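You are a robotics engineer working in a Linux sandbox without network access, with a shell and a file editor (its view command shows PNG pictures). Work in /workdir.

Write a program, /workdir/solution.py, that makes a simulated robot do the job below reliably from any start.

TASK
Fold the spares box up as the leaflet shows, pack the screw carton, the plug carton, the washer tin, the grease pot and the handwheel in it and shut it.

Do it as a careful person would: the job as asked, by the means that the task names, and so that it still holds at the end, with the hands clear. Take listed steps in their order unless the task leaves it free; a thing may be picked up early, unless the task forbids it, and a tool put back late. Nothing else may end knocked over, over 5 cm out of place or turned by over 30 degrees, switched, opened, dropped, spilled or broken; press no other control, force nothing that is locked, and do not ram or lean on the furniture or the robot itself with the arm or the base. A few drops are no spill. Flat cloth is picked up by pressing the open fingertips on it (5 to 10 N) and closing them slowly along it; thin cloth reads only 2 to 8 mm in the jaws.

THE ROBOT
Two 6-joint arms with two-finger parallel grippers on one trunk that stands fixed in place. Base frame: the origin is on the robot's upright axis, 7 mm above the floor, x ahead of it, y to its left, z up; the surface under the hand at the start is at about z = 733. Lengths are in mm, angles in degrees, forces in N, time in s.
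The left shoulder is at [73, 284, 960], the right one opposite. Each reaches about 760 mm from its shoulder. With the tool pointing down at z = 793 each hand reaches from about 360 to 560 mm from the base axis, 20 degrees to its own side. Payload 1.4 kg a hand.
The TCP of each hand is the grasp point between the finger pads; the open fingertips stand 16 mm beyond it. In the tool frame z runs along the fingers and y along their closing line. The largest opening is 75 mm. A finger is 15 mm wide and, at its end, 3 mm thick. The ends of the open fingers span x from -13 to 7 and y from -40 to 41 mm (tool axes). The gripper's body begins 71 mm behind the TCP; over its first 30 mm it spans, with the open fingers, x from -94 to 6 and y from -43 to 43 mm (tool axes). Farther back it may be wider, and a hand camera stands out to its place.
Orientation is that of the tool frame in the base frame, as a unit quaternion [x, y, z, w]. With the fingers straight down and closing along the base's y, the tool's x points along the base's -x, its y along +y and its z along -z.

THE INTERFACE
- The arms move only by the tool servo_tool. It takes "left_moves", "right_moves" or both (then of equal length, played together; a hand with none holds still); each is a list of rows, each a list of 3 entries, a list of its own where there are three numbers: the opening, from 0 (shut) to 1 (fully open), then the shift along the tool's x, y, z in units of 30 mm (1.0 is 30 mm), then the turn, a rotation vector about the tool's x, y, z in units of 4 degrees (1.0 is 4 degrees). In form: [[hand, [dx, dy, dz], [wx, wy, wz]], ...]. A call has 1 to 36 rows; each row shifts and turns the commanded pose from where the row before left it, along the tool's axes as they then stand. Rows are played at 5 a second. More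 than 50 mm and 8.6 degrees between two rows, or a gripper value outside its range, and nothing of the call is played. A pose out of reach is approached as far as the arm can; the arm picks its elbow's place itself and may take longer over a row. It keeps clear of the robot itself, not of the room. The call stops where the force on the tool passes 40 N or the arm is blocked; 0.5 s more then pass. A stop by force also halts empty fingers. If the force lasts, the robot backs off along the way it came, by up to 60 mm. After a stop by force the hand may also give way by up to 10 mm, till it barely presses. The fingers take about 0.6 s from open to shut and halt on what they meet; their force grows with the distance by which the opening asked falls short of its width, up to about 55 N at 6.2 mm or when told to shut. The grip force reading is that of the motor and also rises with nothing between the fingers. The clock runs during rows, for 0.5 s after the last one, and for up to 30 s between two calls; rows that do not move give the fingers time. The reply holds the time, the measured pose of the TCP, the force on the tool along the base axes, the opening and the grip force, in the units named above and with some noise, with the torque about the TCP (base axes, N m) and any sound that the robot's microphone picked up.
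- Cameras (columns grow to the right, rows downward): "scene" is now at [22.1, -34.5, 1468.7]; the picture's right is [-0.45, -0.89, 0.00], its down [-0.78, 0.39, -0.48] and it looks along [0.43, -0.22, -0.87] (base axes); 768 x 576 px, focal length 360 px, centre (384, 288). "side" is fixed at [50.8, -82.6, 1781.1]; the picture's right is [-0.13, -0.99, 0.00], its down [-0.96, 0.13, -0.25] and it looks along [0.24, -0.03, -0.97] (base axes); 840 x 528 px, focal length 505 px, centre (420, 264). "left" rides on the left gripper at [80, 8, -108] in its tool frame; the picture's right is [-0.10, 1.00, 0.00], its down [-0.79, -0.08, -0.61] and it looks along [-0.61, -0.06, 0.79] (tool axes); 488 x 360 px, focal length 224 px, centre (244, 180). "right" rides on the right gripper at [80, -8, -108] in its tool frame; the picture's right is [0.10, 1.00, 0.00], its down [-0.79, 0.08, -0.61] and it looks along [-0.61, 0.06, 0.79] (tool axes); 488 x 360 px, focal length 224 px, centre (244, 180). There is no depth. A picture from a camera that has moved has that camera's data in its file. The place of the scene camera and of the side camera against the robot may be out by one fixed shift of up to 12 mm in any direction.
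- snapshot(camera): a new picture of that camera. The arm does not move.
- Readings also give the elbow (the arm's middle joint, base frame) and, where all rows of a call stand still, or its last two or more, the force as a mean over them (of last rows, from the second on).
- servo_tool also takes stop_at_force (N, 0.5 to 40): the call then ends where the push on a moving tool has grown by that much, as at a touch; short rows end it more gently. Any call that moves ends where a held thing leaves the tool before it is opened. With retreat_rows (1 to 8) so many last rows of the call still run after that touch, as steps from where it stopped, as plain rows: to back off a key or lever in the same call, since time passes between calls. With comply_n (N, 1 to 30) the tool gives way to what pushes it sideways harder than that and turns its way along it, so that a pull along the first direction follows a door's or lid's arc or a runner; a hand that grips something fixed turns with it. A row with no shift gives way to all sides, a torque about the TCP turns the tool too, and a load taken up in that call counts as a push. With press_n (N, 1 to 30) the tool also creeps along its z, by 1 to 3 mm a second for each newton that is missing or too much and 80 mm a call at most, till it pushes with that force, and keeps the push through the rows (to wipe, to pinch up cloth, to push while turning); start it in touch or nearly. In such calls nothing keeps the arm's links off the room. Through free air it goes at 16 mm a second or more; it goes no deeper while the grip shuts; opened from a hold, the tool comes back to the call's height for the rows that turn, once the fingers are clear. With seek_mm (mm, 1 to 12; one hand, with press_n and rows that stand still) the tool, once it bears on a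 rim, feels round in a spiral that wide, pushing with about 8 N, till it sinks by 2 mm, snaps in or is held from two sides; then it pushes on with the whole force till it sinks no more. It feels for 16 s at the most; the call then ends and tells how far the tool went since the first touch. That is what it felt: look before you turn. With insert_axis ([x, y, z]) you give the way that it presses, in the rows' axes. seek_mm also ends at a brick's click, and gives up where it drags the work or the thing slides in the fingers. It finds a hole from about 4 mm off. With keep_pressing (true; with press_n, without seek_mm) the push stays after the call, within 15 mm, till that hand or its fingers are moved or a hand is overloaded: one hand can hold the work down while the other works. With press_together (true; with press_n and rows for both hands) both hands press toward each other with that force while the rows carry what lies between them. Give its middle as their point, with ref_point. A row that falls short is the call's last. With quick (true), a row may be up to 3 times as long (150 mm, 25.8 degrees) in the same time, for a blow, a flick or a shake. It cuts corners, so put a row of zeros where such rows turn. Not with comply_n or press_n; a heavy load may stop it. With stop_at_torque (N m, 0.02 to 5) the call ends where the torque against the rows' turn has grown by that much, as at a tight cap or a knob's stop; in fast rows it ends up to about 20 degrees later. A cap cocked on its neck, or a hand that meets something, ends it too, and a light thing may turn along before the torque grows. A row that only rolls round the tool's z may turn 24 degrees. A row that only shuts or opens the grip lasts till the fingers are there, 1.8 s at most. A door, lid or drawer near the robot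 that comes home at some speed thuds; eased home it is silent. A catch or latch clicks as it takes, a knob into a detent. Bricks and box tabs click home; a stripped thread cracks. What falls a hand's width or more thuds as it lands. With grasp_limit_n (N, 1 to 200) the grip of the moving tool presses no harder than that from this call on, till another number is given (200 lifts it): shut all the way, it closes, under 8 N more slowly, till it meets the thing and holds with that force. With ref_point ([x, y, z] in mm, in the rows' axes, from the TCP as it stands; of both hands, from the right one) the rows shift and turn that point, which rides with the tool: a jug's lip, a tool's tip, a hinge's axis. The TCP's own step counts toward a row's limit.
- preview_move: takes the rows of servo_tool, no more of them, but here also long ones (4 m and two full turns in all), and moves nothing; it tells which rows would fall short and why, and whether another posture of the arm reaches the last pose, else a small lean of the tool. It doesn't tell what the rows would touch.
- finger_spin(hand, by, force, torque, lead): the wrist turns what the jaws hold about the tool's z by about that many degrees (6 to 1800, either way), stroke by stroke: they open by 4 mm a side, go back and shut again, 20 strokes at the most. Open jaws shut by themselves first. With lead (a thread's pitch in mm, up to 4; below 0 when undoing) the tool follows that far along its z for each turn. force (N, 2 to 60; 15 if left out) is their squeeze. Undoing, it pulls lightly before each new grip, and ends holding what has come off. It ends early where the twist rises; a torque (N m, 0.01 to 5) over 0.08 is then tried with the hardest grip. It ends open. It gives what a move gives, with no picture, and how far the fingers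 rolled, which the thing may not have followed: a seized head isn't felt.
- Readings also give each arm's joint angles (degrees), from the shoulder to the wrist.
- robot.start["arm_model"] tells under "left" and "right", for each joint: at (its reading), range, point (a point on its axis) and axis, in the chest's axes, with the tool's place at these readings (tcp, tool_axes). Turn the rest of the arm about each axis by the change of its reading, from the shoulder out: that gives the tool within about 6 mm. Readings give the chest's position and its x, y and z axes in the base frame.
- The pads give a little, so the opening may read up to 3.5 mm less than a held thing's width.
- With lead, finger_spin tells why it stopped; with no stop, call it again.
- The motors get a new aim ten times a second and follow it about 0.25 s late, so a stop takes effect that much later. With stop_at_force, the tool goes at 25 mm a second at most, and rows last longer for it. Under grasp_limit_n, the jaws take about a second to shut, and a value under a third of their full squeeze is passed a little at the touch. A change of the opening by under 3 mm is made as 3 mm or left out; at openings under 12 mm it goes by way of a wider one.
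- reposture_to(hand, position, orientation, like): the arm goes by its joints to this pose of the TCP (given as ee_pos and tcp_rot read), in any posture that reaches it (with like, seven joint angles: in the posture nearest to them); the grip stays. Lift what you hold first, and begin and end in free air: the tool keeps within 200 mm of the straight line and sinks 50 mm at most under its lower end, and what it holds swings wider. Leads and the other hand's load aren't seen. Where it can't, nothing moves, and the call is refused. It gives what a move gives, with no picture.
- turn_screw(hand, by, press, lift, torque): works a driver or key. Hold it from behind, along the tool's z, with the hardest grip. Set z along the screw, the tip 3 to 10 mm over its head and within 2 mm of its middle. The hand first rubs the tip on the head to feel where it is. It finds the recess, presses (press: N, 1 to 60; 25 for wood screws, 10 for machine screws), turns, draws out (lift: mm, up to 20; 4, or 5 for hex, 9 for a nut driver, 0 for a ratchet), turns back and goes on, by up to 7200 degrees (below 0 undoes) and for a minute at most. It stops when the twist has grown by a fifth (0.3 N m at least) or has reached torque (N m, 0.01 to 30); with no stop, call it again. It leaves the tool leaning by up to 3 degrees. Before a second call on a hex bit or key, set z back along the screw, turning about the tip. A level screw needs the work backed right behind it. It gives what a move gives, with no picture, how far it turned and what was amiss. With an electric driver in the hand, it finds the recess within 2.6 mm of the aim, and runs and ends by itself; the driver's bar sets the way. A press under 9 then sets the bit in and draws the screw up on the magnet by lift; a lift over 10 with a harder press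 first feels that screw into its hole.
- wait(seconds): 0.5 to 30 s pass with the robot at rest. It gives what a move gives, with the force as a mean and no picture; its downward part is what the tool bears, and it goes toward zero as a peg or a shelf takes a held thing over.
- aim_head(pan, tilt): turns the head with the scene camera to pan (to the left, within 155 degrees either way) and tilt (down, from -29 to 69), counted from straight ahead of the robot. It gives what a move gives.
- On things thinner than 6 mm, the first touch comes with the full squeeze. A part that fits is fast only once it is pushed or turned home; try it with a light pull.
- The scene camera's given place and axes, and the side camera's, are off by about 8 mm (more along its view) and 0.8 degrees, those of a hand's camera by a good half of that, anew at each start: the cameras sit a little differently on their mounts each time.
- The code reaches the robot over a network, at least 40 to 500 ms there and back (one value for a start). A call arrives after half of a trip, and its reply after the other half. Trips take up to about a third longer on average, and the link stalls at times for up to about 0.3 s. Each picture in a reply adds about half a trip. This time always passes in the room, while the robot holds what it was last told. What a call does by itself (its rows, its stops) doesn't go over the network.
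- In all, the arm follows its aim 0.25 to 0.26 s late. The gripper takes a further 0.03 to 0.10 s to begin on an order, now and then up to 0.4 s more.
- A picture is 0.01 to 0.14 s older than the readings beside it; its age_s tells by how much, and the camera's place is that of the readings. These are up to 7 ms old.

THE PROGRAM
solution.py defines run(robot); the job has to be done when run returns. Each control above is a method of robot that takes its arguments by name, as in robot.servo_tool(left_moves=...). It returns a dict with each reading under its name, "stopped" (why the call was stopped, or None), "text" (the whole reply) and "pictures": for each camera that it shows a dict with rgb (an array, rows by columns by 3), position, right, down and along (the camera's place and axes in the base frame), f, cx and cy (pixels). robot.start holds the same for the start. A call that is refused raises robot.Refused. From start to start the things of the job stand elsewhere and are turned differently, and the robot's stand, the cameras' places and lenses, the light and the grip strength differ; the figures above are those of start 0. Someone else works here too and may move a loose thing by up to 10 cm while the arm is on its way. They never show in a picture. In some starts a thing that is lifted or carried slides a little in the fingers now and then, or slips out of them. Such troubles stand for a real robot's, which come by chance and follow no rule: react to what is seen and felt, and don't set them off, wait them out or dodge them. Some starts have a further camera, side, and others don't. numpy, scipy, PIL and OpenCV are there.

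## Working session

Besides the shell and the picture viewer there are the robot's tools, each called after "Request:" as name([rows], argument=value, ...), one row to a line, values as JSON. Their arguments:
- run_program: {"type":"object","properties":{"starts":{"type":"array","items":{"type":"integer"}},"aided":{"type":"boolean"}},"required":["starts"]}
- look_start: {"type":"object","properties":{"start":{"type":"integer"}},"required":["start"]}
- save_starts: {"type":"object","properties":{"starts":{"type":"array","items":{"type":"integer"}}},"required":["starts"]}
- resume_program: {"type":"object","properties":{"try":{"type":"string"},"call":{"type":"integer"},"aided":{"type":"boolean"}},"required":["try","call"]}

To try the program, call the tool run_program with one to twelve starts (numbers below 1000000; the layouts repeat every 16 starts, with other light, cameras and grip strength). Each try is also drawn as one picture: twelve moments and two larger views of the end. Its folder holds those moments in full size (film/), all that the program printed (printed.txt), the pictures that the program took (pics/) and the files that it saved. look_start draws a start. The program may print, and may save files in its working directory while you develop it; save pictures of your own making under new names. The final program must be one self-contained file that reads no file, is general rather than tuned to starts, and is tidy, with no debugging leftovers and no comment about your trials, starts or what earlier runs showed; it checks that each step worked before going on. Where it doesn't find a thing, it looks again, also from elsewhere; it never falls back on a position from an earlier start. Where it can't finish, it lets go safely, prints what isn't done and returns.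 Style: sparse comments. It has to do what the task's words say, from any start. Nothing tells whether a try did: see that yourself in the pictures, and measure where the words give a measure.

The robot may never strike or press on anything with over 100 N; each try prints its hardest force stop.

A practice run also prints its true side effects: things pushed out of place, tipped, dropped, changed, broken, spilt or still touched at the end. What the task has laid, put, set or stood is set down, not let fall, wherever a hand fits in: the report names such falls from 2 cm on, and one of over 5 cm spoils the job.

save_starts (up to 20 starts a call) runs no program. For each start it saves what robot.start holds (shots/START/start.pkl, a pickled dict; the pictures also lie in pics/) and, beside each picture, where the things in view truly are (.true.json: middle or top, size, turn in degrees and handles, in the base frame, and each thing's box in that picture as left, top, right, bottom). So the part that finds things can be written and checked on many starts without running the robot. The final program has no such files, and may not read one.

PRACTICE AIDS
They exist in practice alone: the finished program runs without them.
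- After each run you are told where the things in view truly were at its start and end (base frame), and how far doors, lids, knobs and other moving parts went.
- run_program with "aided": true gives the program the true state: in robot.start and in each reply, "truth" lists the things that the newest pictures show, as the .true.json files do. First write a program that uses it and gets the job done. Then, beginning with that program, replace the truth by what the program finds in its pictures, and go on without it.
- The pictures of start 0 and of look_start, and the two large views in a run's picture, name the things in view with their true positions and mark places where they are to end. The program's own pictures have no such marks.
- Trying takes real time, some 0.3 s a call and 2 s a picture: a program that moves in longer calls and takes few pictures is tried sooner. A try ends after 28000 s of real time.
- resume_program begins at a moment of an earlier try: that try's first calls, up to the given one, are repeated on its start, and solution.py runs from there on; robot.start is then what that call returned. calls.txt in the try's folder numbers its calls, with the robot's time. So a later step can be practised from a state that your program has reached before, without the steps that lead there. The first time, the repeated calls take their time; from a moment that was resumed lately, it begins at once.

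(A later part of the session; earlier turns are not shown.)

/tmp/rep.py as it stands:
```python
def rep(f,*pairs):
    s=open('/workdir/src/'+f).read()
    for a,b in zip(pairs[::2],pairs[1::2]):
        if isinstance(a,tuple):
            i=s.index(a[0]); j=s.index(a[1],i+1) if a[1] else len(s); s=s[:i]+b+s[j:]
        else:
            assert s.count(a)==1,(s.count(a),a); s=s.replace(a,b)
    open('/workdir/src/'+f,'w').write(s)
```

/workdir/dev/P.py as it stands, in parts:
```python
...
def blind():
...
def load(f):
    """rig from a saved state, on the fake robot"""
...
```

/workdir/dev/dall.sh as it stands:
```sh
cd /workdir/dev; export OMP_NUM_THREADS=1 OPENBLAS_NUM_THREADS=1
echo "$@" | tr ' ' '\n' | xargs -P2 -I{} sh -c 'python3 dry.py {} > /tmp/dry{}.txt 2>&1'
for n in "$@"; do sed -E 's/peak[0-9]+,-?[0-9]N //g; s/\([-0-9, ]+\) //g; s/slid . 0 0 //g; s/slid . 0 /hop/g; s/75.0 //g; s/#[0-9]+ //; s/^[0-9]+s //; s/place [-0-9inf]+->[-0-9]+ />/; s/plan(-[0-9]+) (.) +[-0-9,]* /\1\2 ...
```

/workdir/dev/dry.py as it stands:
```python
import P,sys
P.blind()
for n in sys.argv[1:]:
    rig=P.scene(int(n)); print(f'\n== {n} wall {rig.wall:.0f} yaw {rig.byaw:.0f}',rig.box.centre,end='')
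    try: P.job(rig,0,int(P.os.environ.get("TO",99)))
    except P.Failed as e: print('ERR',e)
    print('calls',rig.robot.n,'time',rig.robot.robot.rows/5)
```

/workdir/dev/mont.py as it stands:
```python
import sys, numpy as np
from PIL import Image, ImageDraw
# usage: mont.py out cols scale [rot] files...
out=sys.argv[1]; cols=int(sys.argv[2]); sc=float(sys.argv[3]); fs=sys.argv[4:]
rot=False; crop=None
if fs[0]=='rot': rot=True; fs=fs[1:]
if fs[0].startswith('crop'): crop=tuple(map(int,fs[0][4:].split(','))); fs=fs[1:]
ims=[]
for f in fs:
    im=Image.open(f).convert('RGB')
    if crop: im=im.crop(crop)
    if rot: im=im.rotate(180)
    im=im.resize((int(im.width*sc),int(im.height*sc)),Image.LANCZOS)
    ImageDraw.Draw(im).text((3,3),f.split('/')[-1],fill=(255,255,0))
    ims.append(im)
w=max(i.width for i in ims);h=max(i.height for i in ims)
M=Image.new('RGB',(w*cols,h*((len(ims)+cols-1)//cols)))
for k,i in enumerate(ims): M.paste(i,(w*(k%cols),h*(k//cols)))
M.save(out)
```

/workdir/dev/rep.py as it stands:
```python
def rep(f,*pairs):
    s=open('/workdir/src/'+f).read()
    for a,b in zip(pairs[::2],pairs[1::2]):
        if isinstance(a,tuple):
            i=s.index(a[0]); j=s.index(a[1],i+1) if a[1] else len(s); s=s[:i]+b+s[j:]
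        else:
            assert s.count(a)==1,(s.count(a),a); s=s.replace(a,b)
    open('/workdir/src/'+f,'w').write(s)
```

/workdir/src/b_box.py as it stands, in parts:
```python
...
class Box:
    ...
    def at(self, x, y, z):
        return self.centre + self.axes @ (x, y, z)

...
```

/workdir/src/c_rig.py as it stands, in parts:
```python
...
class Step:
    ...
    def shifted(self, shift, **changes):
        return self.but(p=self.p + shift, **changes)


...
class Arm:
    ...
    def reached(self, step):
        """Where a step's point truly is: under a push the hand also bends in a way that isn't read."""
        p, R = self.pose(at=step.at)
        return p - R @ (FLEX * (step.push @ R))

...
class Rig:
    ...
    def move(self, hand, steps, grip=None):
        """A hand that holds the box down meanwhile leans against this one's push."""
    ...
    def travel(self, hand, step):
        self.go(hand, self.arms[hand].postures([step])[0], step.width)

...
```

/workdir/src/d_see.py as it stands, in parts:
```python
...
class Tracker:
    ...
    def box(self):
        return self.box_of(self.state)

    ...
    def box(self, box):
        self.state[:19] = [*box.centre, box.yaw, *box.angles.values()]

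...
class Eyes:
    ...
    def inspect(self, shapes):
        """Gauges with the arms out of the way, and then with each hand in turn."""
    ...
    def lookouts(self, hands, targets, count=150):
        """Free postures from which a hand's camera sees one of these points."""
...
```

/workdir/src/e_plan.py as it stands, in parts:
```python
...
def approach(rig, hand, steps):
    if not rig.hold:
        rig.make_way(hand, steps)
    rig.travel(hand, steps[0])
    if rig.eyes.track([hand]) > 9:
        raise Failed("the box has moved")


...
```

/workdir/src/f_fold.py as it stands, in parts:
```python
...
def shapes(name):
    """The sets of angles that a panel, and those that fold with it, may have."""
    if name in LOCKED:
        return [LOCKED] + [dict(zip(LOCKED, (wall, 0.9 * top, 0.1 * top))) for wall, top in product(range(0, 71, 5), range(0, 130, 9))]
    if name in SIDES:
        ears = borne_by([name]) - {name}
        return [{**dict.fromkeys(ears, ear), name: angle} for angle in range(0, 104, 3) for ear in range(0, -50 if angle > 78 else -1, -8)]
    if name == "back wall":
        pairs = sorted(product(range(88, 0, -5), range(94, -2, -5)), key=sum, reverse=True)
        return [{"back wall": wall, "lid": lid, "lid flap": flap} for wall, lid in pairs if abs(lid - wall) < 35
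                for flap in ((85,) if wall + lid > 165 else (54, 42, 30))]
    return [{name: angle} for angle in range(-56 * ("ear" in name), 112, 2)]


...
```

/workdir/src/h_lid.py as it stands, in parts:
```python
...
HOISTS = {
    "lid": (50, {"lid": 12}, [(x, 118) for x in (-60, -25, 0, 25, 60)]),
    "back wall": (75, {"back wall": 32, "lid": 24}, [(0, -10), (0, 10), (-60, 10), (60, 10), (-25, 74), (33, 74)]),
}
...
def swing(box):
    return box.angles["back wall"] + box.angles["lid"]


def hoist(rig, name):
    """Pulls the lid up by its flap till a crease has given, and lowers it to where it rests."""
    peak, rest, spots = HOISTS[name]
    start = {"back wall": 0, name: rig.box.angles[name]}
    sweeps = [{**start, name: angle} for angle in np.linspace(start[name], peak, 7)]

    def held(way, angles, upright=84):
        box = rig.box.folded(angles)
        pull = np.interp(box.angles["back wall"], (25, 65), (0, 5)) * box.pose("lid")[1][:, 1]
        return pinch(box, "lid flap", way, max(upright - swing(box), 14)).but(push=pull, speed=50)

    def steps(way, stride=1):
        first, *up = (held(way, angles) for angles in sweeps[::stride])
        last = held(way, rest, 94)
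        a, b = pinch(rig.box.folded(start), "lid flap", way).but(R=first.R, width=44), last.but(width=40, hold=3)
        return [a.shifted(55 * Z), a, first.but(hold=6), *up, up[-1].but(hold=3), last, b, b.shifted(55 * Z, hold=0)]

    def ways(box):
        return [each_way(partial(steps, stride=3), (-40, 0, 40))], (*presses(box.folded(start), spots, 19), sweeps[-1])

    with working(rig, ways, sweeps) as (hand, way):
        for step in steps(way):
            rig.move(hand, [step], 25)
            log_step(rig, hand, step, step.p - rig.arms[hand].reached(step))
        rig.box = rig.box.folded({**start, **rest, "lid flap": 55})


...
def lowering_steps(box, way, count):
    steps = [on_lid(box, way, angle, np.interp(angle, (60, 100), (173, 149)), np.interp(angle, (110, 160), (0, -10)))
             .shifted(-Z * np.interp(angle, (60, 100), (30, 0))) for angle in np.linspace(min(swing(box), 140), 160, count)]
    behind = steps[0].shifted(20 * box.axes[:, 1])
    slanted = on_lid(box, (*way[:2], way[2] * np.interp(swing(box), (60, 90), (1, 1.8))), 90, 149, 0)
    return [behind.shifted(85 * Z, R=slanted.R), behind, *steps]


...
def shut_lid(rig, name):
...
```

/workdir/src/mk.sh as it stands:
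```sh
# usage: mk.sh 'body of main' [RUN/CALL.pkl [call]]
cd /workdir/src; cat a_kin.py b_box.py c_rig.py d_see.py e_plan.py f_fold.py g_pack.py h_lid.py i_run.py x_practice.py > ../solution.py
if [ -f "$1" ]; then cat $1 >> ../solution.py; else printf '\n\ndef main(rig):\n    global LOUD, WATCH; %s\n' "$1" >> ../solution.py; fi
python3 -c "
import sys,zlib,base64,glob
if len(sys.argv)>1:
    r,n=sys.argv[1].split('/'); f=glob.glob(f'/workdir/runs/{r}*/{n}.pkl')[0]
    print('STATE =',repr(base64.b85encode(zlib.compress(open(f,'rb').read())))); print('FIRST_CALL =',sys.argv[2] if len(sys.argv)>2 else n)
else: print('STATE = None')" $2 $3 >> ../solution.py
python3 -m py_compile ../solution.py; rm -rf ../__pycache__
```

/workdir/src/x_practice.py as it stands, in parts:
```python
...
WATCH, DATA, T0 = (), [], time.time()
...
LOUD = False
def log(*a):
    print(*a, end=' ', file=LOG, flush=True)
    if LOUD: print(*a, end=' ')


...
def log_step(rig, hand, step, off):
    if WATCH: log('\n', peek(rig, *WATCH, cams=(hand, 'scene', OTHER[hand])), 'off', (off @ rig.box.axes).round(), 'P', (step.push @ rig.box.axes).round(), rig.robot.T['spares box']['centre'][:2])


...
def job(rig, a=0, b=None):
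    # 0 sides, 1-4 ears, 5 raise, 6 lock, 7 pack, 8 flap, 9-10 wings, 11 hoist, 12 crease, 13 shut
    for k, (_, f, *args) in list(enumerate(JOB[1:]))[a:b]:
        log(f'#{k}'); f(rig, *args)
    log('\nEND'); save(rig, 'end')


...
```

Request:
resume_program(try="112_start9", call=1118, aided=true)

```text
start 9: the program ran to its end; ended at 3123 s after 178 calls; force stops 0; side effects: none; picture: runs/113_start9/film.png
truly, at the start (base frame, mm): spares box middle [314.0, 112.0, 751.0], turned 56.0 degrees; screw carton middle [476.0, -77.0, 760.0], turned -45.0 degrees; spares box inside top [313.0, 113.0, 752.0], turned 56.0 degrees; plug carton middle [588.0, 38.0, 760.0], turned 115.0 degrees; washer tin middle [436.0, -188.0, 759.0], turned -20.0 degrees; grease pot middle [583.0, -168.0, 761.0], turned 114.0 degrees; handwheel middle [724.0, -55.0, 761.0], turned -165.0 degrees; spares box back wall middle [218.0, 178.0, 751.0], turned to -0.0 degrees (shut 90.0, open 0.0); spares box front wall middle [410.0, 46.0, 751.0], turned to -0.0 degrees (shut 90.0, open 0.0); spares box left front ear middle [340.0, -58.0, 751.0], turned to -0.0 degrees (shut 90.0, open 0.0); spares box right side middle [385.0, 216.0, 751.0], turned to 0.0 degrees (shut 90.0, open 0.0); spares box left side middle [243.0, 8.0, 751.0], turned to 0.0 degrees (shut 90.0, open 0.0); spares box wall top middle [433.0, 30.0, 751.0], turned to -0.0 degrees (shut 90.0, open 0.0); spares box right back ear middle [290.0, 281.0, 751.0], turned to 0.0 degrees (shut 90.0, open 0.0); leaflet middle [423.0, 349.0, 896.0], turned -44.0 degrees; spares box right front ear middle [482.0, 150.0, 751.0], turned to -0.0 degrees (shut 90.0, open 0.0)
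truly, at the end (base frame, mm): spares box middle [487.0, -227.0, 751.0], turned -27.0 degrees; screw carton middle [430.0, -219.0, 763.0], turned 63.0 degrees; spares box inside top [488.0, -226.0, 752.0], turned -27.0 degrees; plug carton middle [514.0, -261.0, 763.0], turned -115.0 degrees; washer tin middle [453.0, -161.0, 762.0], turned 12.0 degrees; grease pot middle [506.0, -174.0, 764.0], turned 150.0 degrees; handwheel middle [545.0, -220.0, 764.0], turned 50.0 degrees; leaflet middle [423.0, 350.0, 896.0], turned -44.0 degrees; spares box wall top middle [447.0, -306.0, 800.0], turned to 85.9 degrees (shut 90.0, open 0.0); spares box front wall middle [445.0, -309.0, 775.0], turned to 89.4 degrees (shut 90.0, open 0.0); spares box left side middle [396.0, -181.0, 775.0], turned to 89.0 degrees (shut 90.0, open 0.0); spares box inner wall middle [448.0, -302.0, 776.0], turned to 93.3 degrees (shut 90.0, open 0.0); spares box left lid wing middle [438.0, -111.0, 870.0], turned to 90.1 degrees (shut 90.0, open 0.0); spares box lid flap middle [515.0, -172.0, 968.0], turned to 35.3 degrees (shut 90.0, open 0.0); spares box left back ear middle [462.0, -113.0, 776.0], turned to 86.2 degrees (shut 90.0, open 0.0); spares box lid middle [533.0, -138.0, 872.0], turned to 54.7 degrees (shut 90.0, open 0.0)
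truly, parts that move: spares box back wall turns from 90 (shut) to 0 (open) degrees: -0 at the start, -0.2 to 90.5 on the way, 61.1 at the end; spares box front wall turns from 90 (shut) to 0 (open) degrees: -0 at the start, -0 to 89.5 on the way, 89.4 at the end; spares box left front ear turns from 90 (shut) to 0 (open) degrees: -0 at the start, -0 to 89.9 on the way, 89.6 at the end; spares box right side turns from 90 (shut) to 0 (open) degrees: 0 at the start, 0 to 90.2 on the way, 89.1 at the end; spares box left side turns from 90 (shut) to 0 (open) degrees: 0 at the start, 0 to 90 on the way, 89 at the end; spares box wall top turns from 90 (shut) to 0 (open) degrees: -0 at the start, -0 to 85.9 on the way, 85.9 at the end; spares box right back ear turns from 90 (shut) to 0 (open) degrees: 0 at the start, 0 to 90 on the way, 86.1 at the end; spares box right front ear turns from 90 (shut) to 0 (open) degrees: -0 at the start, -0 to -0 on the way, -0 at the end
#13 
1170s <bw@1118> plan-10 r (30, -1, -20) -0,115 lag [-6.  5.  1.] lag [-3.  3.  2.] lag [-5.  6.  1.] lag [-4.  6.  2.] <near@1130> g 19/50/50,55/56/55,25/26/26  g 51/49/49,55/57/56,25/29/30  => [-6.  0.] -1 bw51/49 l55/56 lf25/30 llw91/95 lfe90/85 
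1310s <bw@1165> plan-10 r (30, -1, -20) -0,115 lag [-0. 10. 11.] lag [-3. 18. 18.] FAILED the lid does not come down g 53/66/66,56/43/44,25/57/57  g 53/52/52,56/57/57,25/50/51  => [-6.  1.] 0 bw53/52 l56/57 lf25/51 llw90/95 
1347s <bw@1179> place -150->-15 480,-180,3 slid r 9 9 plan-11 r (0, -1, -20) 0,115 lag [ 6. 11. 16.] FAILED the lid does not come down g 52/49/49,56/61/60,35/31/31  g 52/49/50,56/60/58,35/31/31  => [-6. -1.] -1 bw52/50 l56/58 lf35/31 llw90/95 
1427s <bw@1204> plan-20 r (0, -1, -30) 0,115 lag [11. 11. 16.] FAILED the lid does not come down g 51/52/51,55/55/55,35/26/26  g 51/48/48,55/59/58,35/26/27  => [-7. -0.] -1 bw51/48 l55/58 lf35/27 llw90/95 
1469s <bw@1219> place -150->-21 500,-200,-20 slid r 8 8 plan-18 r (0, -1, -20) 0,115 lag [13. 14. 18.] FAILED the lid does not come down g 53/50/50,56/60/59,35/31/31  g 53/50/50,56/60/59,35/30/30  => [-7. -0.] 0 bw53/50 l56/59 lf35/30 llw90/95 lfe90/85 
1538s <bw@1240> plan-40 r (30, -1, -20) -50,115 lag [15. 20. 18.] FAILED the lid does not come down g 52/48/49,56/61/60,35/29/29  g 52/47/47,56/62/61,35/30/31  => [-8. -1.] 0 bw52/47 l56/61 lf35/31 llw90/95 
1580s <bw@1255> place -67->-29 480,-180,-21 slid r 15 15 slid r 15 15 slid r 14 14 plan-28 r (0, -1, -30) -0,115 lag [15. 16. 17.] FAILED the lid does not come down g 48/45/45,55/61/60,35/30/30  g 48/44/44,55/62/61,35/30/30  => [-8. -2.] 0 iw93/101 bw48/44 l55/61 lf35/30 llw90/95 <err@1296> ERR Failed('the lid could not be folded: the lid does not come down') ['job:2137', 'fold:1727'] ERR Failed('the lid could not be folded: the lid does not come down') ['job:2137', 'fold:1727']
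```

```bash
cd /workdir/runs/113_start9/pics; ls | grep png | sort -n | head -24 | tr '\n' ' '; python3 /workdir/dev/mont.py /workdir/v/a.png 3 0.9 $(ls | grep png | grep -v scene | sort -n | sed -n '2,10p')
```

```text
1192_scene.png 1194_right.png 1228_scene.png 1231_left.png 1235_right.png 1239_scene.png 1241_right.png 1246_scene.png 1249_right.png 1253_scene.png 1255_right.png 1260_scene.png 1263_scene.png 1265_right.png 1271_scene.png 1274_left.png 1278_scene.png 1280_right.png 1286_scene.png 1289_right.png 1293_scene.png 1295_right.png 1300_scene.png 1303_scene.png 
```

View /workdir/v/a.png

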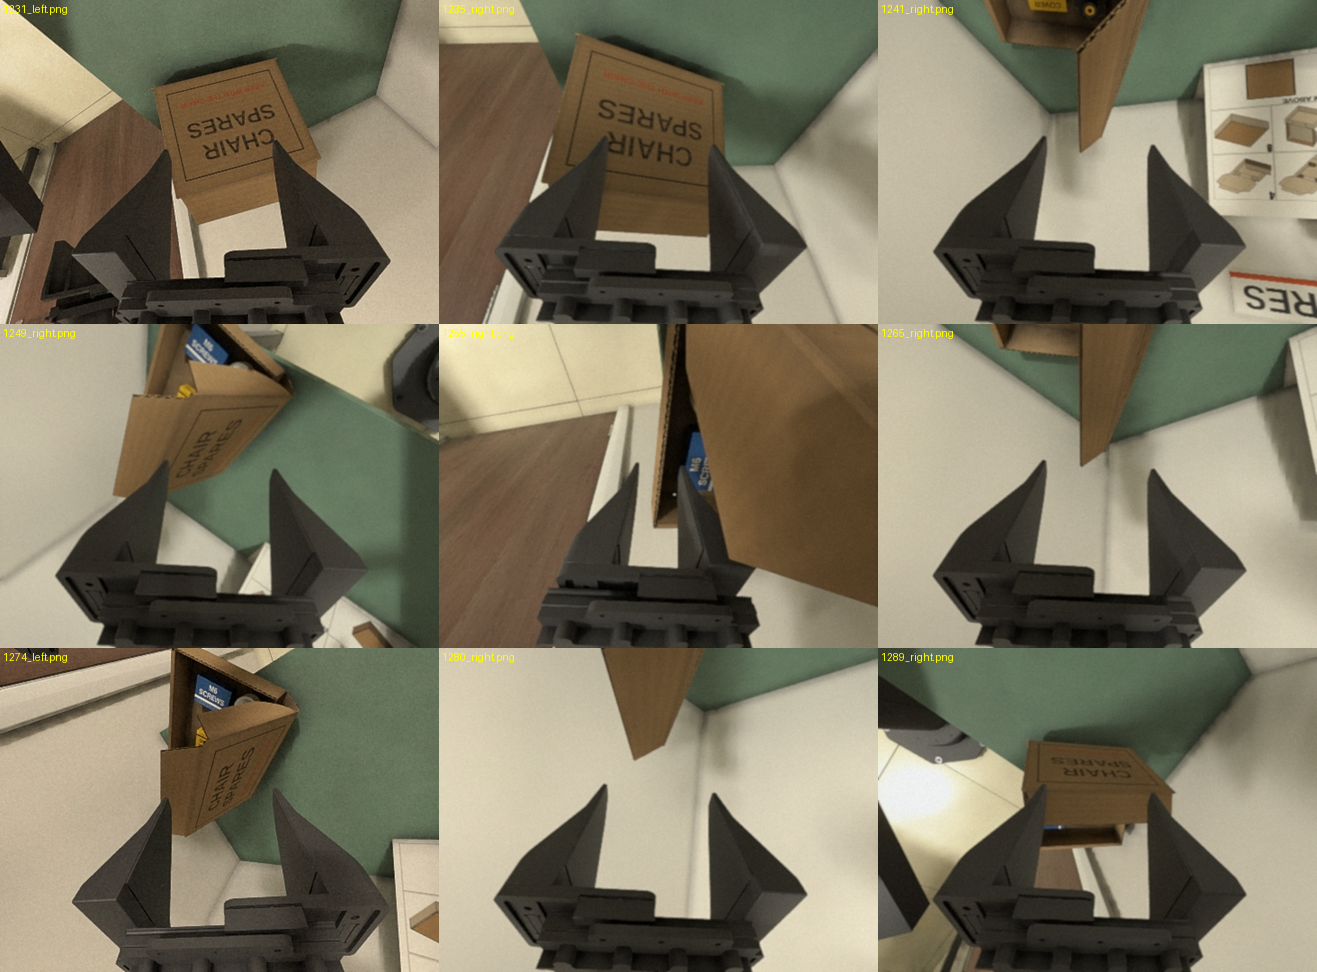

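```bash
cd /workdir/src; cat > /tmp/m.py <<'E'

def main(rig):
    global LOUD, WATCH; LOUD=True; WATCH=('back wall','lid','lid flap')
    shut_lid(rig,'back wall'); WATCH=()
    rig.eyes.inspect(shapes('back wall'))
    way=(30,-1,-20); st=lowering_steps(rig.box,way,7)
    approach(rig,'right',st); WATCH=('back wall','lid','lid flap')
    for s in st:
        rig.move('right',[s]); log_step(rig,'right',s,s.p-rig.arms['right'].reached(s)); log(rig.arms['right'].force@rig.box.axes)
    rig.robot.snapshot(camera='scene')
    for o in rig.eyes.lookouts(['left'],[rig.box.at(-90,50,50)],600)[:3]:
        rig.travel('left',o.steps[0]); rig.robot.snapshot(camera='left')
E
sh mk.sh /tmp/m.py 112_start9/1118
```

```text
(no output)
```

Request:
resume_program(try="112_start9", call=1118, aided=true)

```text
start 9: the program ran to its end; ended at 2789 s after 76 calls; force stops 0; side effects: spares lid is still touched; spares flap is still touched; picture: runs/114_start9/film.png
truly, at the start (base frame, mm): spares box middle [314.0, 112.0, 751.0], turned 56.0 degrees; screw carton middle [476.0, -77.0, 760.0], turned -45.0 degrees; spares box inside top [313.0, 113.0, 752.0], turned 56.0 degrees; plug carton middle [588.0, 38.0, 760.0], turned 115.0 degrees; washer tin middle [436.0, -188.0, 759.0], turned -20.0 degrees; grease pot middle [583.0, -168.0, 761.0], turned 114.0 degrees; handwheel middle [724.0, -55.0, 761.0], turned -165.0 degrees; spares box back wall middle [218.0, 178.0, 751.0], turned to -0.0 degrees (shut 90.0, open 0.0); spares box front wall middle [410.0, 46.0, 751.0], turned to -0.0 degrees (shut 90.0, open 0.0); spares box left front ear middle [340.0, -58.0, 751.0], turned to -0.0 degrees (shut 90.0, open 0.0); spares box right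 side middle [385.0, 216.0, 751.0], turned to 0.0 degrees (shut 90.0, open 0.0); spares box left side middle [243.0, 8.0, 751.0], turned to 0.0 degrees (shut 90.0, open 0.0); spares box wall top middle [433.0, 30.0, 751.0], turned to -0.0 degrees (shut 90.0, open 0.0); spares box right back ear middle [290.0, 281.0, 751.0], turned to 0.0 degrees (shut 90.0, open 0.0); leaflet middle [423.0, 349.0, 896.0], turned -44.0 degrees; spares box right front ear middle [482.0, 150.0, 751.0], turned to -0.0 degrees (shut 90.0, open 0.0)
truly, at the end (base frame, mm): spares box middle [555.0, -208.0, 751.0], turned 29.0 degrees; screw carton middle [521.0, -254.0, 763.0], turned 118.0 degrees; plug carton middle [598.0, -200.0, 763.0], turned -58.0 degrees; spares box lid flap middle [557.0, -213.0, 946.0], turned to 24.5 degrees (shut 90.0, open 0.0); spares box lid middle [525.0, -154.0, 866.0], turned to 60.0 degrees (shut 90.0, open 0.0); spares box left lid wing middle [447.0, -217.0, 857.0], turned to 86.6 degrees (shut 90.0, open 0.0); spares box wall top middle [597.0, -286.0, 800.0], turned to 80.6 degrees (shut 90.0, open 0.0); spares box left side middle [465.0, -258.0, 775.0], turned to 88.7 degrees (shut 90.0, open 0.0); spares box left back ear middle [450.0, -175.0, 776.0], turned to 108.3 degrees (shut 90.0, open 0.0); spares box back wall middle [506.0, -119.0, 773.0], turned to 65.4 degrees (shut 90.0, open 0.0); spares box inner wall middle [596.0, -282.0, 777.0], turned to 98.5 degrees (shut 90.0, open 0.0); spares box front wall middle [599.0, -289.0, 775.0], turned to 89.5 degrees (shut 90.0, open 0.0); spares box right side middle [644.0, -159.0, 775.0], turned to 89.0 degrees (shut 90.0, open 0.0)
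truly, parts that move: spares box back wall turns from 90 (shut) to 0 (open) degrees: -0 at the start, -0 to 90.5 on the way, 65.4 at the end; spares box front wall turns from 90 (shut) to 0 (open) degrees: -0 at the start, -0 to 89.5 on the way, 89.5 at the end; spares box left front ear turns from 90 (shut) to 0 (open) degrees: -0 at the start, -0 to 89.6 on the way, 89.6 at the end; spares box right side turns from 90 (shut) to 0 (open) degrees: 0 at the start, 0 to 89 on the way, 89 at the end; spares box left side turns from 90 (shut) to 0 (open) degrees: 0 at the start, 0 to 89 on the way, 88.7 at the end; spares box wall top turns from 90 (shut) to 0 (open) degrees: -0 at the start, -0 to 80.6 on the way, 80.6 at the end; spares box right back ear turns from 90 (shut) to 0 (open) degrees: 0 at the start, 0 to 90 on the way, 86.4 at the end; spares box right front ear turns from 90 (shut) to 0 (open) degrees: -0 at the start, -0 to -0 on the way, -0 at the end
plan-10 r (30, -1, -20) -0,115 lag [-6.  6.  2.] lag [-3.  3.  1.] lag [-4.  6.  1.] lag [-4.  5.  2.] <near@1130> 
 [90.4, 67.6, 35.2] off [2. 4. 2.] P [ 0.  0. -1.] [516.0, -159.0] 
 [89.7, 71.9, 35.9] off [-1. -6. -1.] P [-0.  4. -0.] [516.0, -160.0] 
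 [85.8, 77.6, 35.9] off [1. 4. 0.] P [-0.  7. -3.] [515.0, -162.0] 
 [86.7, 84.9, 35.8] off [2. 2. 2.] P [ 0.  7. -1.] [515.0, -161.0] 
 [87.1, 89.4, 33.2] off [ 1.  2. -3.] P [ 0.  6. -0.] [515.0, -161.0] 
 [87.8, 87.5, 28.2] off [1. 3. 1.] P [ 0. -1. -0.] [515.0, -161.0] 
 [88.2, 84.9, 28.2] off [-1.  6. -2.] P [-0. -1.  1.] [515.0, -161.0] 
 [88.5, 89.9, 9.8] off [ 3.  2. -5.] P [-0.  0. -9.] [515.0, -161.0] g 51/49/50,55/57/56,25/26/26  g 51/49/50,55/57/56,25/28/28  
 [50.9, 54.7, 25.4] off [ 2. -0.  2.] P [0. 0. 0.] [515.0, -161.0] [1.5 0.5 0.5] 
 [50.9, 54.7, 25.4] off [3. 0. 1.] P [0. 0. 0.] [515.0, -161.0] [-6.1 -0.4 -0.8] 
 [51.1, 54.7, 25.4] off [ 5. -1.  2.] P [0. 0. 0.] [515.0, -161.0] [-3.1  0.7 -1. ] 
 [56.0, 58.4, 25.4] off [ 3. -3.  2.] P [0. 0. 0.] [515.0, -161.0] [ 1.6 -0.2  1. ] 
 [58.8, 62.5, 25.4] off [ 3. -8.  0.] P [0. 0. 0.] [516.0, -163.0] [-0.7  1.9  1.5] 
 [60.0, 62.2, 25.4] off [  0. -16.  -8.] P [0. 0. 0.] [524.0, -171.0] [-0.8  2.4  4.2] 
 [61.3, 61.7, 25.4] off [ -4. -12. -13.] P [0. 0. 0.] [541.0, -194.0] [0.4 2.  4.5] 
 [62.9, 61.3, 25.4] off [ -5. -29. -24.] P [0. 0. 0.] [541.0, -194.0] [-1.   4.4 10.8] 
 [64.6, 60.5, 25.2] off [-15. -28. -34.] P [0. 0. 0.] [555.0, -208.0] [-4.   3.8 11.7]
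```

```bash
cd /workdir/runs/114_start9/pics; ls | grep png | sort -n | tr '\n' ' '; python3 /workdir/dev/mont.py /workdir/v/a.png 3 0.9 $(ls | grep right.png | sort -n | sed -n '2,6p;14,17p') $(ls | grep left.png | sort -n | tail -3)
```

```text
1193_scene.png 1195_right.png 1204_right.png 1206_right.png 1209_right.png 1212_right.png 1214_right.png 1216_right.png 1221_right.png 1226_right.png 1232_scene.png 1235_left.png 1239_right.png 1243_scene.png 1245_right.png 1247_right.png 1249_right.png 1251_right.png 1253_right.png 1255_right.png 1257_right.png 1259_right.png 1261_right.png 1263_right.png 1264_scene.png 1266_left.png 
```

View /workdir/v/a.png

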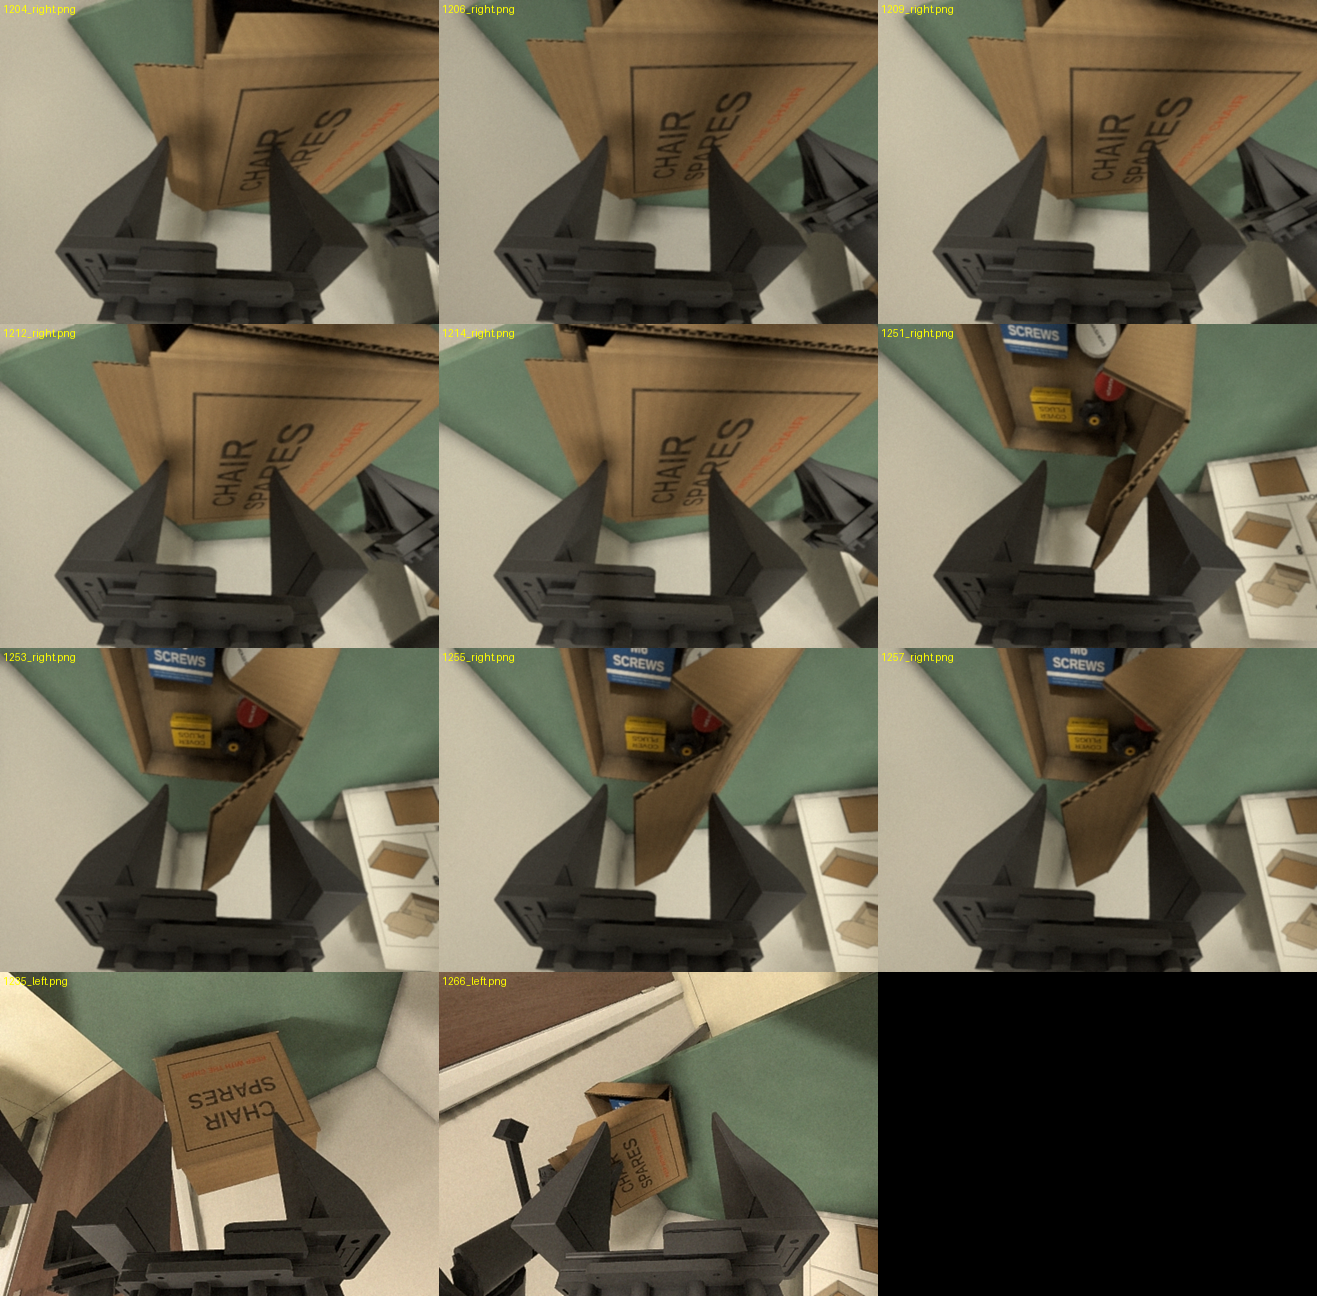

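```bash
cd /workdir/dev; python3 - <<'E'
from rep import rep
rep('h_lid.py',
'(50, {"lid": 12},','(50, {"lid": 12, "lid flap": 80},',
'{"back wall": 32, "lid": 24}','{"back wall": 25, "lid": 20, "lid flap": 70}',
'''    def held(way, angles, upright=84):''','''    def held(way, angles):''',
'max(upright - swing(box), 14))','angles.get("lid flap", max(84 - swing(box), 14)))',
'held(way, rest, 94)','held(way, rest)',
'b.shifted(55 * Z, hold=0)]','b.shifted(-55 * b.R[:, 2], hold=0)]',
'{**start, **rest, "lid flap": 55}','{**start, **rest, "lid flap": 68}',
'np.interp(angle, (60, 100), (173, 149))','np.interp(angle, (60, 100, 140, 160), (173, 149, 155, 149))')
rep('f_fold.py','(54, 42, 30)','(70, 58, 45, 30)')
E
python3 - <<'E'
import P
from P import *
P.blind()
import glob
for f in ('112_start9/1061',):
    rig=P.load(f); t=time.time()
    try: P.job(rig,12)
    except Failed as e: print('ERR',e)
E
cd ../src; sh mk.sh "LOUD=True; job(rig, 12, 13); WATCH=('back wall','lid','lid flap'); job(rig,13)" 112_start9/1061
```

```text
#12 
0s bw place -110->-31 360,-60,6 slid r 0 0 plan-22 l (-40, -1, -30) -0,-10 #13 
5s bw place -111->-12 400,-100,26 slid r 0 0 plan-9 r (30, -1, -20) 0,115 lag [-1.  1. -0.] lag [-1.  1.  0.] lag [-1.  1.  0.] lag [-1.  1.  0.] near 
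END end 
```

```bash
cd /workdir/dev; (sh dall.sh 0 1 2 3 4 5 6 7 8 9 10 11 12 13 14 15 > /tmp/dall.txt 2>&1 &) ; echo started
```

```text
started
```

Request:
resume_program(try="112_start9", call=1061, aided=true)

```text
start 9: the program ran to its end; ended at 2780 s after 114 calls; force stops 0; side effects: none; picture: runs/115_start9/film.png
truly, at the start (base frame, mm): spares box middle [314.0, 112.0, 751.0], turned 56.0 degrees; screw carton middle [476.0, -77.0, 760.0], turned -45.0 degrees; spares box inside top [313.0, 113.0, 752.0], turned 56.0 degrees; plug carton middle [588.0, 38.0, 760.0], turned 115.0 degrees; washer tin middle [436.0, -188.0, 759.0], turned -20.0 degrees; grease pot middle [583.0, -168.0, 761.0], turned 114.0 degrees; handwheel middle [724.0, -55.0, 761.0], turned -165.0 degrees; spares box back wall middle [218.0, 178.0, 751.0], turned to -0.0 degrees (shut 90.0, open 0.0); spares box front wall middle [410.0, 46.0, 751.0], turned to -0.0 degrees (shut 90.0, open 0.0); spares box left front ear middle [340.0, -58.0, 751.0], turned to -0.0 degrees (shut 90.0, open 0.0); spares box right side middle [385.0, 216.0, 751.0], turned to 0.0 degrees (shut 90.0, open 0.0); spares box left side middle [243.0, 8.0, 751.0], turned to 0.0 degrees (shut 90.0, open 0.0); spares box wall top middle [433.0, 30.0, 751.0], turned to -0.0 degrees (shut 90.0, open 0.0); spares box right back ear middle [290.0, 281.0, 751.0], turned to 0.0 degrees (shut 90.0, open 0.0); leaflet middle [423.0, 349.0, 896.0], turned -44.0 degrees; spares box right front ear middle [482.0, 150.0, 751.0], turned to -0.0 degrees (shut 90.0, open 0.0)
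truly, at the end (base frame, mm): leaflet middle [423.0, 350.0, 896.0], turned -44.0 degrees; spares box left side middle [307.0, -143.0, 775.0], turned to 89.6 degrees (shut 90.0, open 0.0); spares box left lid wing middle [310.0, -137.0, 777.0], turned to 90.5 degrees (shut 90.0, open 0.0); spares box wall top middle [436.0, -182.0, 800.0], turned to 80.6 degrees (shut 90.0, open 0.0); spares box front wall middle [438.0, -185.0, 775.0], turned to 89.5 degrees (shut 90.0, open 0.0); spares box inner wall middle [435.0, -179.0, 777.0], turned to 98.5 degrees (shut 90.0, open 0.0); spares box lid middle [397.0, -95.0, 796.0], turned to 94.6 degrees (shut 90.0, open 0.0); spares box back wall middle [362.0, -17.0, 775.0], turned to 87.6 degrees (shut 90.0, open 0.0); spares box right side middle [493.0, -60.0, 775.0], turned to 89.6 degrees (shut 90.0, open 0.0)
truly, parts that move: spares box back wall turns from 90 (shut) to 0 (open) degrees: -0 at the start, -0.2 to 90.5 on the way, 87.6 at the end; spares box front wall turns from 90 (shut) to 0 (open) degrees: -0 at the start, -0 to 89.5 on the way, 89.5 at the end; spares box left front ear turns from 90 (shut) to 0 (open) degrees: -0 at the start, -0 to 89.9 on the way, 89.6 at the end; spares box right side turns from 90 (shut) to 0 (open) degrees: 0 at the start, 0 to 90.2 on the way, 89.6 at the end; spares box left side turns from 90 (shut) to 0 (open) degrees: 0 at the start, 0 to 90 on the way, 89.6 at the end; spares box wall top turns from 90 (shut) to 0 (open) degrees: -0 at the start, -0 to 80.6 on the way, 80.6 at the end; spares box right back ear turns from 90 (shut) to 0 (open) degrees: 0 at the start, 0 to 90.2 on the way, 89.6 at the end; spares box right front ear turns from 90 (shut) to 0 (open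) degrees: -0 at the start, -0 to -0 on the way, -0 at the end
#12 
1074s <bw@1061> place -110->-31 360,-60,6 slid r 3 3 plan-21 l (-40, -1, -30) 0,-10 g 0/29/29,20/9/9,49/70/69  g 25/19/19,20/27/27,49/46/48  => [-5. -0.] 0 bw25/19 l20/27 rbe82/86 
END <end@1109> #13 
1245s <bw@1109> place -110->-12 400,-100,26 slid r 5 5 plan-9 r (30, -1, -20) -0,115 lag [-4.  5.  0.] lag [-3.  3. -0.] lag [-2.  5. -0.] lag [-3.  6. -0.] <near@1131> 
 [90.5, 66.4, 49.0] off [2. 1. 3.] P [ 0. -0.  1.] [401.0, -100.0] 
 [86.8, 68.5, 82.9] off [-1. -1. -3.] P [0. 4. 2.] [402.0, -101.0] 
 [84.9, 72.5, 104.3] off [-1.  4.  1.] P [-1.  7. -3.] [402.0, -101.0] 
 [86.0, 79.1, 103.9] off [ 0. -1.  1.] P [-1.  7. -2.] [401.0, -101.0] 
 [86.8, 86.3, 102.5] off [ 2. -1.  3.] P [-0.  6.  2.] [400.0, -101.0] 
 [86.8, 85.7, 90.9] off [-0. -2. -1.] P [-1. -1.  1.] [400.0, -102.0] 
 [86.9, 86.5, 90.7] off [ 1. -1. -1.] P [-1. -1.  0.] [400.0, -102.0] 
 [87.8, 94.4, 85.3] off [ 2. -3.  1.] P [ 0. -0. -2.] [400.0, -102.0] g 88/85/85,95/97/97,85/89/89  g 88/86/86,95/96/96,85/89/89  => [-5.  1.] 0 bw88/86 l95/96 lf85/89 
END <end@1175>
```

```bash
cd /workdir/src; sh mk.sh "LOUD=True; WATCH=('back wall','lid','lid flap'); hoist(rig,'back wall'); log(peek(rig,*WATCH))" 112_start9/1061
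```

```text
(no output)
```

Request:
resume_program(try="112_start9", call=1061, aided=true)

```text
start 9: the program ran to its end; ended at 2618 s after 69 calls; force stops 0; side effects: none; picture: runs/116_start9/film.png
truly, at the start (base frame, mm): spares box middle [314.0, 112.0, 751.0], turned 56.0 degrees; screw carton middle [476.0, -77.0, 760.0], turned -45.0 degrees; spares box inside top [313.0, 113.0, 752.0], turned 56.0 degrees; plug carton middle [588.0, 38.0, 760.0], turned 115.0 degrees; washer tin middle [436.0, -188.0, 759.0], turned -20.0 degrees; grease pot middle [583.0, -168.0, 761.0], turned 114.0 degrees; handwheel middle [724.0, -55.0, 761.0], turned -165.0 degrees; spares box back wall middle [218.0, 178.0, 751.0], turned to -0.0 degrees (shut 90.0, open 0.0); spares box front wall middle [410.0, 46.0, 751.0], turned to -0.0 degrees (shut 90.0, open 0.0); spares box left front ear middle [340.0, -58.0, 751.0], turned to -0.0 degrees (shut 90.0, open 0.0); spares box right side middle [385.0, 216.0, 751.0], turned to 0.0 degrees (shut 90.0, open 0.0); spares box left side middle [243.0, 8.0, 751.0], turned to 0.0 degrees (shut 90.0, open 0.0); spares box wall top middle [433.0, 30.0, 751.0], turned to -0.0 degrees (shut 90.0, open 0.0); spares box right back ear middle [290.0, 281.0, 751.0], turned to 0.0 degrees (shut 90.0, open 0.0); leaflet middle [423.0, 349.0, 896.0], turned -44.0 degrees; spares box right front ear middle [482.0, 150.0, 751.0], turned to -0.0 degrees (shut 90.0, open 0.0)
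truly, at the end (base frame, mm): spares box middle [365.0, -58.0, 751.0], turned 6.0 degrees; screw carton middle [317.0, -89.0, 763.0], turned 95.0 degrees; spares box inside top [365.0, -56.0, 752.0], turned 6.0 degrees; plug carton middle [408.0, -69.0, 763.0], turned -81.0 degrees; washer tin middle [306.0, -24.0, 762.0], turned 46.0 degrees; grease pot middle [356.0, 3.0, 764.0], turned -177.0 degrees; handwheel middle [413.0, -6.0, 764.0], turned 84.0 degrees; spares box wall top middle [374.0, -146.0, 800.0], turned to 80.6 degrees (shut 90.0, open 0.0); spares box inner wall middle [374.0, -142.0, 777.0], turned to 98.5 degrees (shut 90.0, open 0.0); spares box front wall middle [375.0, -149.0, 775.0], turned to 89.5 degrees (shut 90.0, open 0.0); spares box left side middle [263.0, -69.0, 775.0], turned to 88.7 degrees (shut 90.0, open 0.0); spares box right side middle [466.0, -47.0, 775.0], turned to 88.8 degrees (shut 90.0, open 0.0); spares box left back ear middle [281.0, 24.0, 776.0], turned to 85.9 degrees (shut 90.0, open 0.0); spares box right back ear middle [430.0, 41.0, 776.0], turned to 82.3 degrees (shut 90.0, open 0.0); spares box lid flap middle [338.0, 194.0, 917.0], turned to 48.2 degrees (shut 90.0, open 0.0); spares box back wall middle [353.0, 55.0, 762.0], turned to 26.3 degrees (shut 90.0, open 0.0)
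truly, parts that move: spares box back wall turns from 90 (shut) to 0 (open) degrees: -0 at the start, -0 to 67.1 on the way, 26.3 at the end; spares box front wall turns from 90 (shut) to 0 (open) degrees: -0 at the start, -0 to 89.5 on the way, 89.5 at the end; spares box left front ear turns from 90 (shut) to 0 (open) degrees: -0 at the start, -0 to -0 on the way, -0 at the end; spares box right side turns from 90 (shut) to 0 (open) degrees: 0 at the start, 0 to 90.1 on the way, 88.8 at the end; spares box left side turns from 90 (shut) to 0 (open) degrees: 0 at the start, 0 to 88.7 on the way, 88.7 at the end; spares box wall top turns from 90 (shut) to 0 (open) degrees: -0 at the start, -0 to 80.6 on the way, 80.6 at the end; spares box right back ear turns from 90 (shut) to 0 (open) degrees: 0 at the start, 0 to 82.3 on the way, 82.3 at the end; spares box right front ear turns from 90 (shut) to 0 (open) degrees: -0 at the start, -0 to -0 on the way, -0 at the end
place -110->-31 360,-60,6 slid r 1 1 plan-22 l (-40, -1, -30) 0,-10 
 [0.0, None, 73.2] off [ 3.  0. -0.] P [0. 0. 0.] [365.0, -58.0] 
 [None, 13.8, 73.2] off [ 3.  1. -0.] P [0. 0. 0.] [365.0, -58.0] 
 [None, 13.8, 69.9] off [ 4. -0.  1.] P [0. 0. 0.] [365.0, -58.0] 
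 [None, 24.8, 53.7] off [5. 2. 0.] P [0. 0. 0.] [365.0, -58.0] 
 [None, 31.4, 39.1] off [5. 4. 2.] P [0. 0. 0.] [365.0, -58.0] 
 [23.6, 32.3, 27.2] off [4. 3. 6.] P [0. 1. 1.] [365.0, -58.0] 
 [38.1, 28.6, 17.6] off [ 4. -0.  8.] P [0. 1. 3.] [365.0, -58.0] 
 [52.9, 25.1, 11.6] off [ 5. -2.  8.] P [0. 1. 5.] [365.0, -58.0] 
 [67.1, 23.4, 11.8] off [ 5. -2.  7.] P [-0.  0.  5.] [365.0, -58.0] 
 [67.1, 23.3, 11.8] off [ 5. -2.  7.] P [-0.  0.  5.] [365.0, -58.0] 
 [None, 21.2, 67.3] off [ 4.  1. -2.] P [0. 0. 0.] [365.0, -58.0] 
 [None, 20.0, 48.2] off [ 3.  1. -0.] P [0. 0. 0.] [365.0, -58.0] 
 [26.3, None, 48.2] off [ 3. -1. -1.] P [0. 0. 0.] [365.0, -58.0] [26.3, None, 48.2]
```

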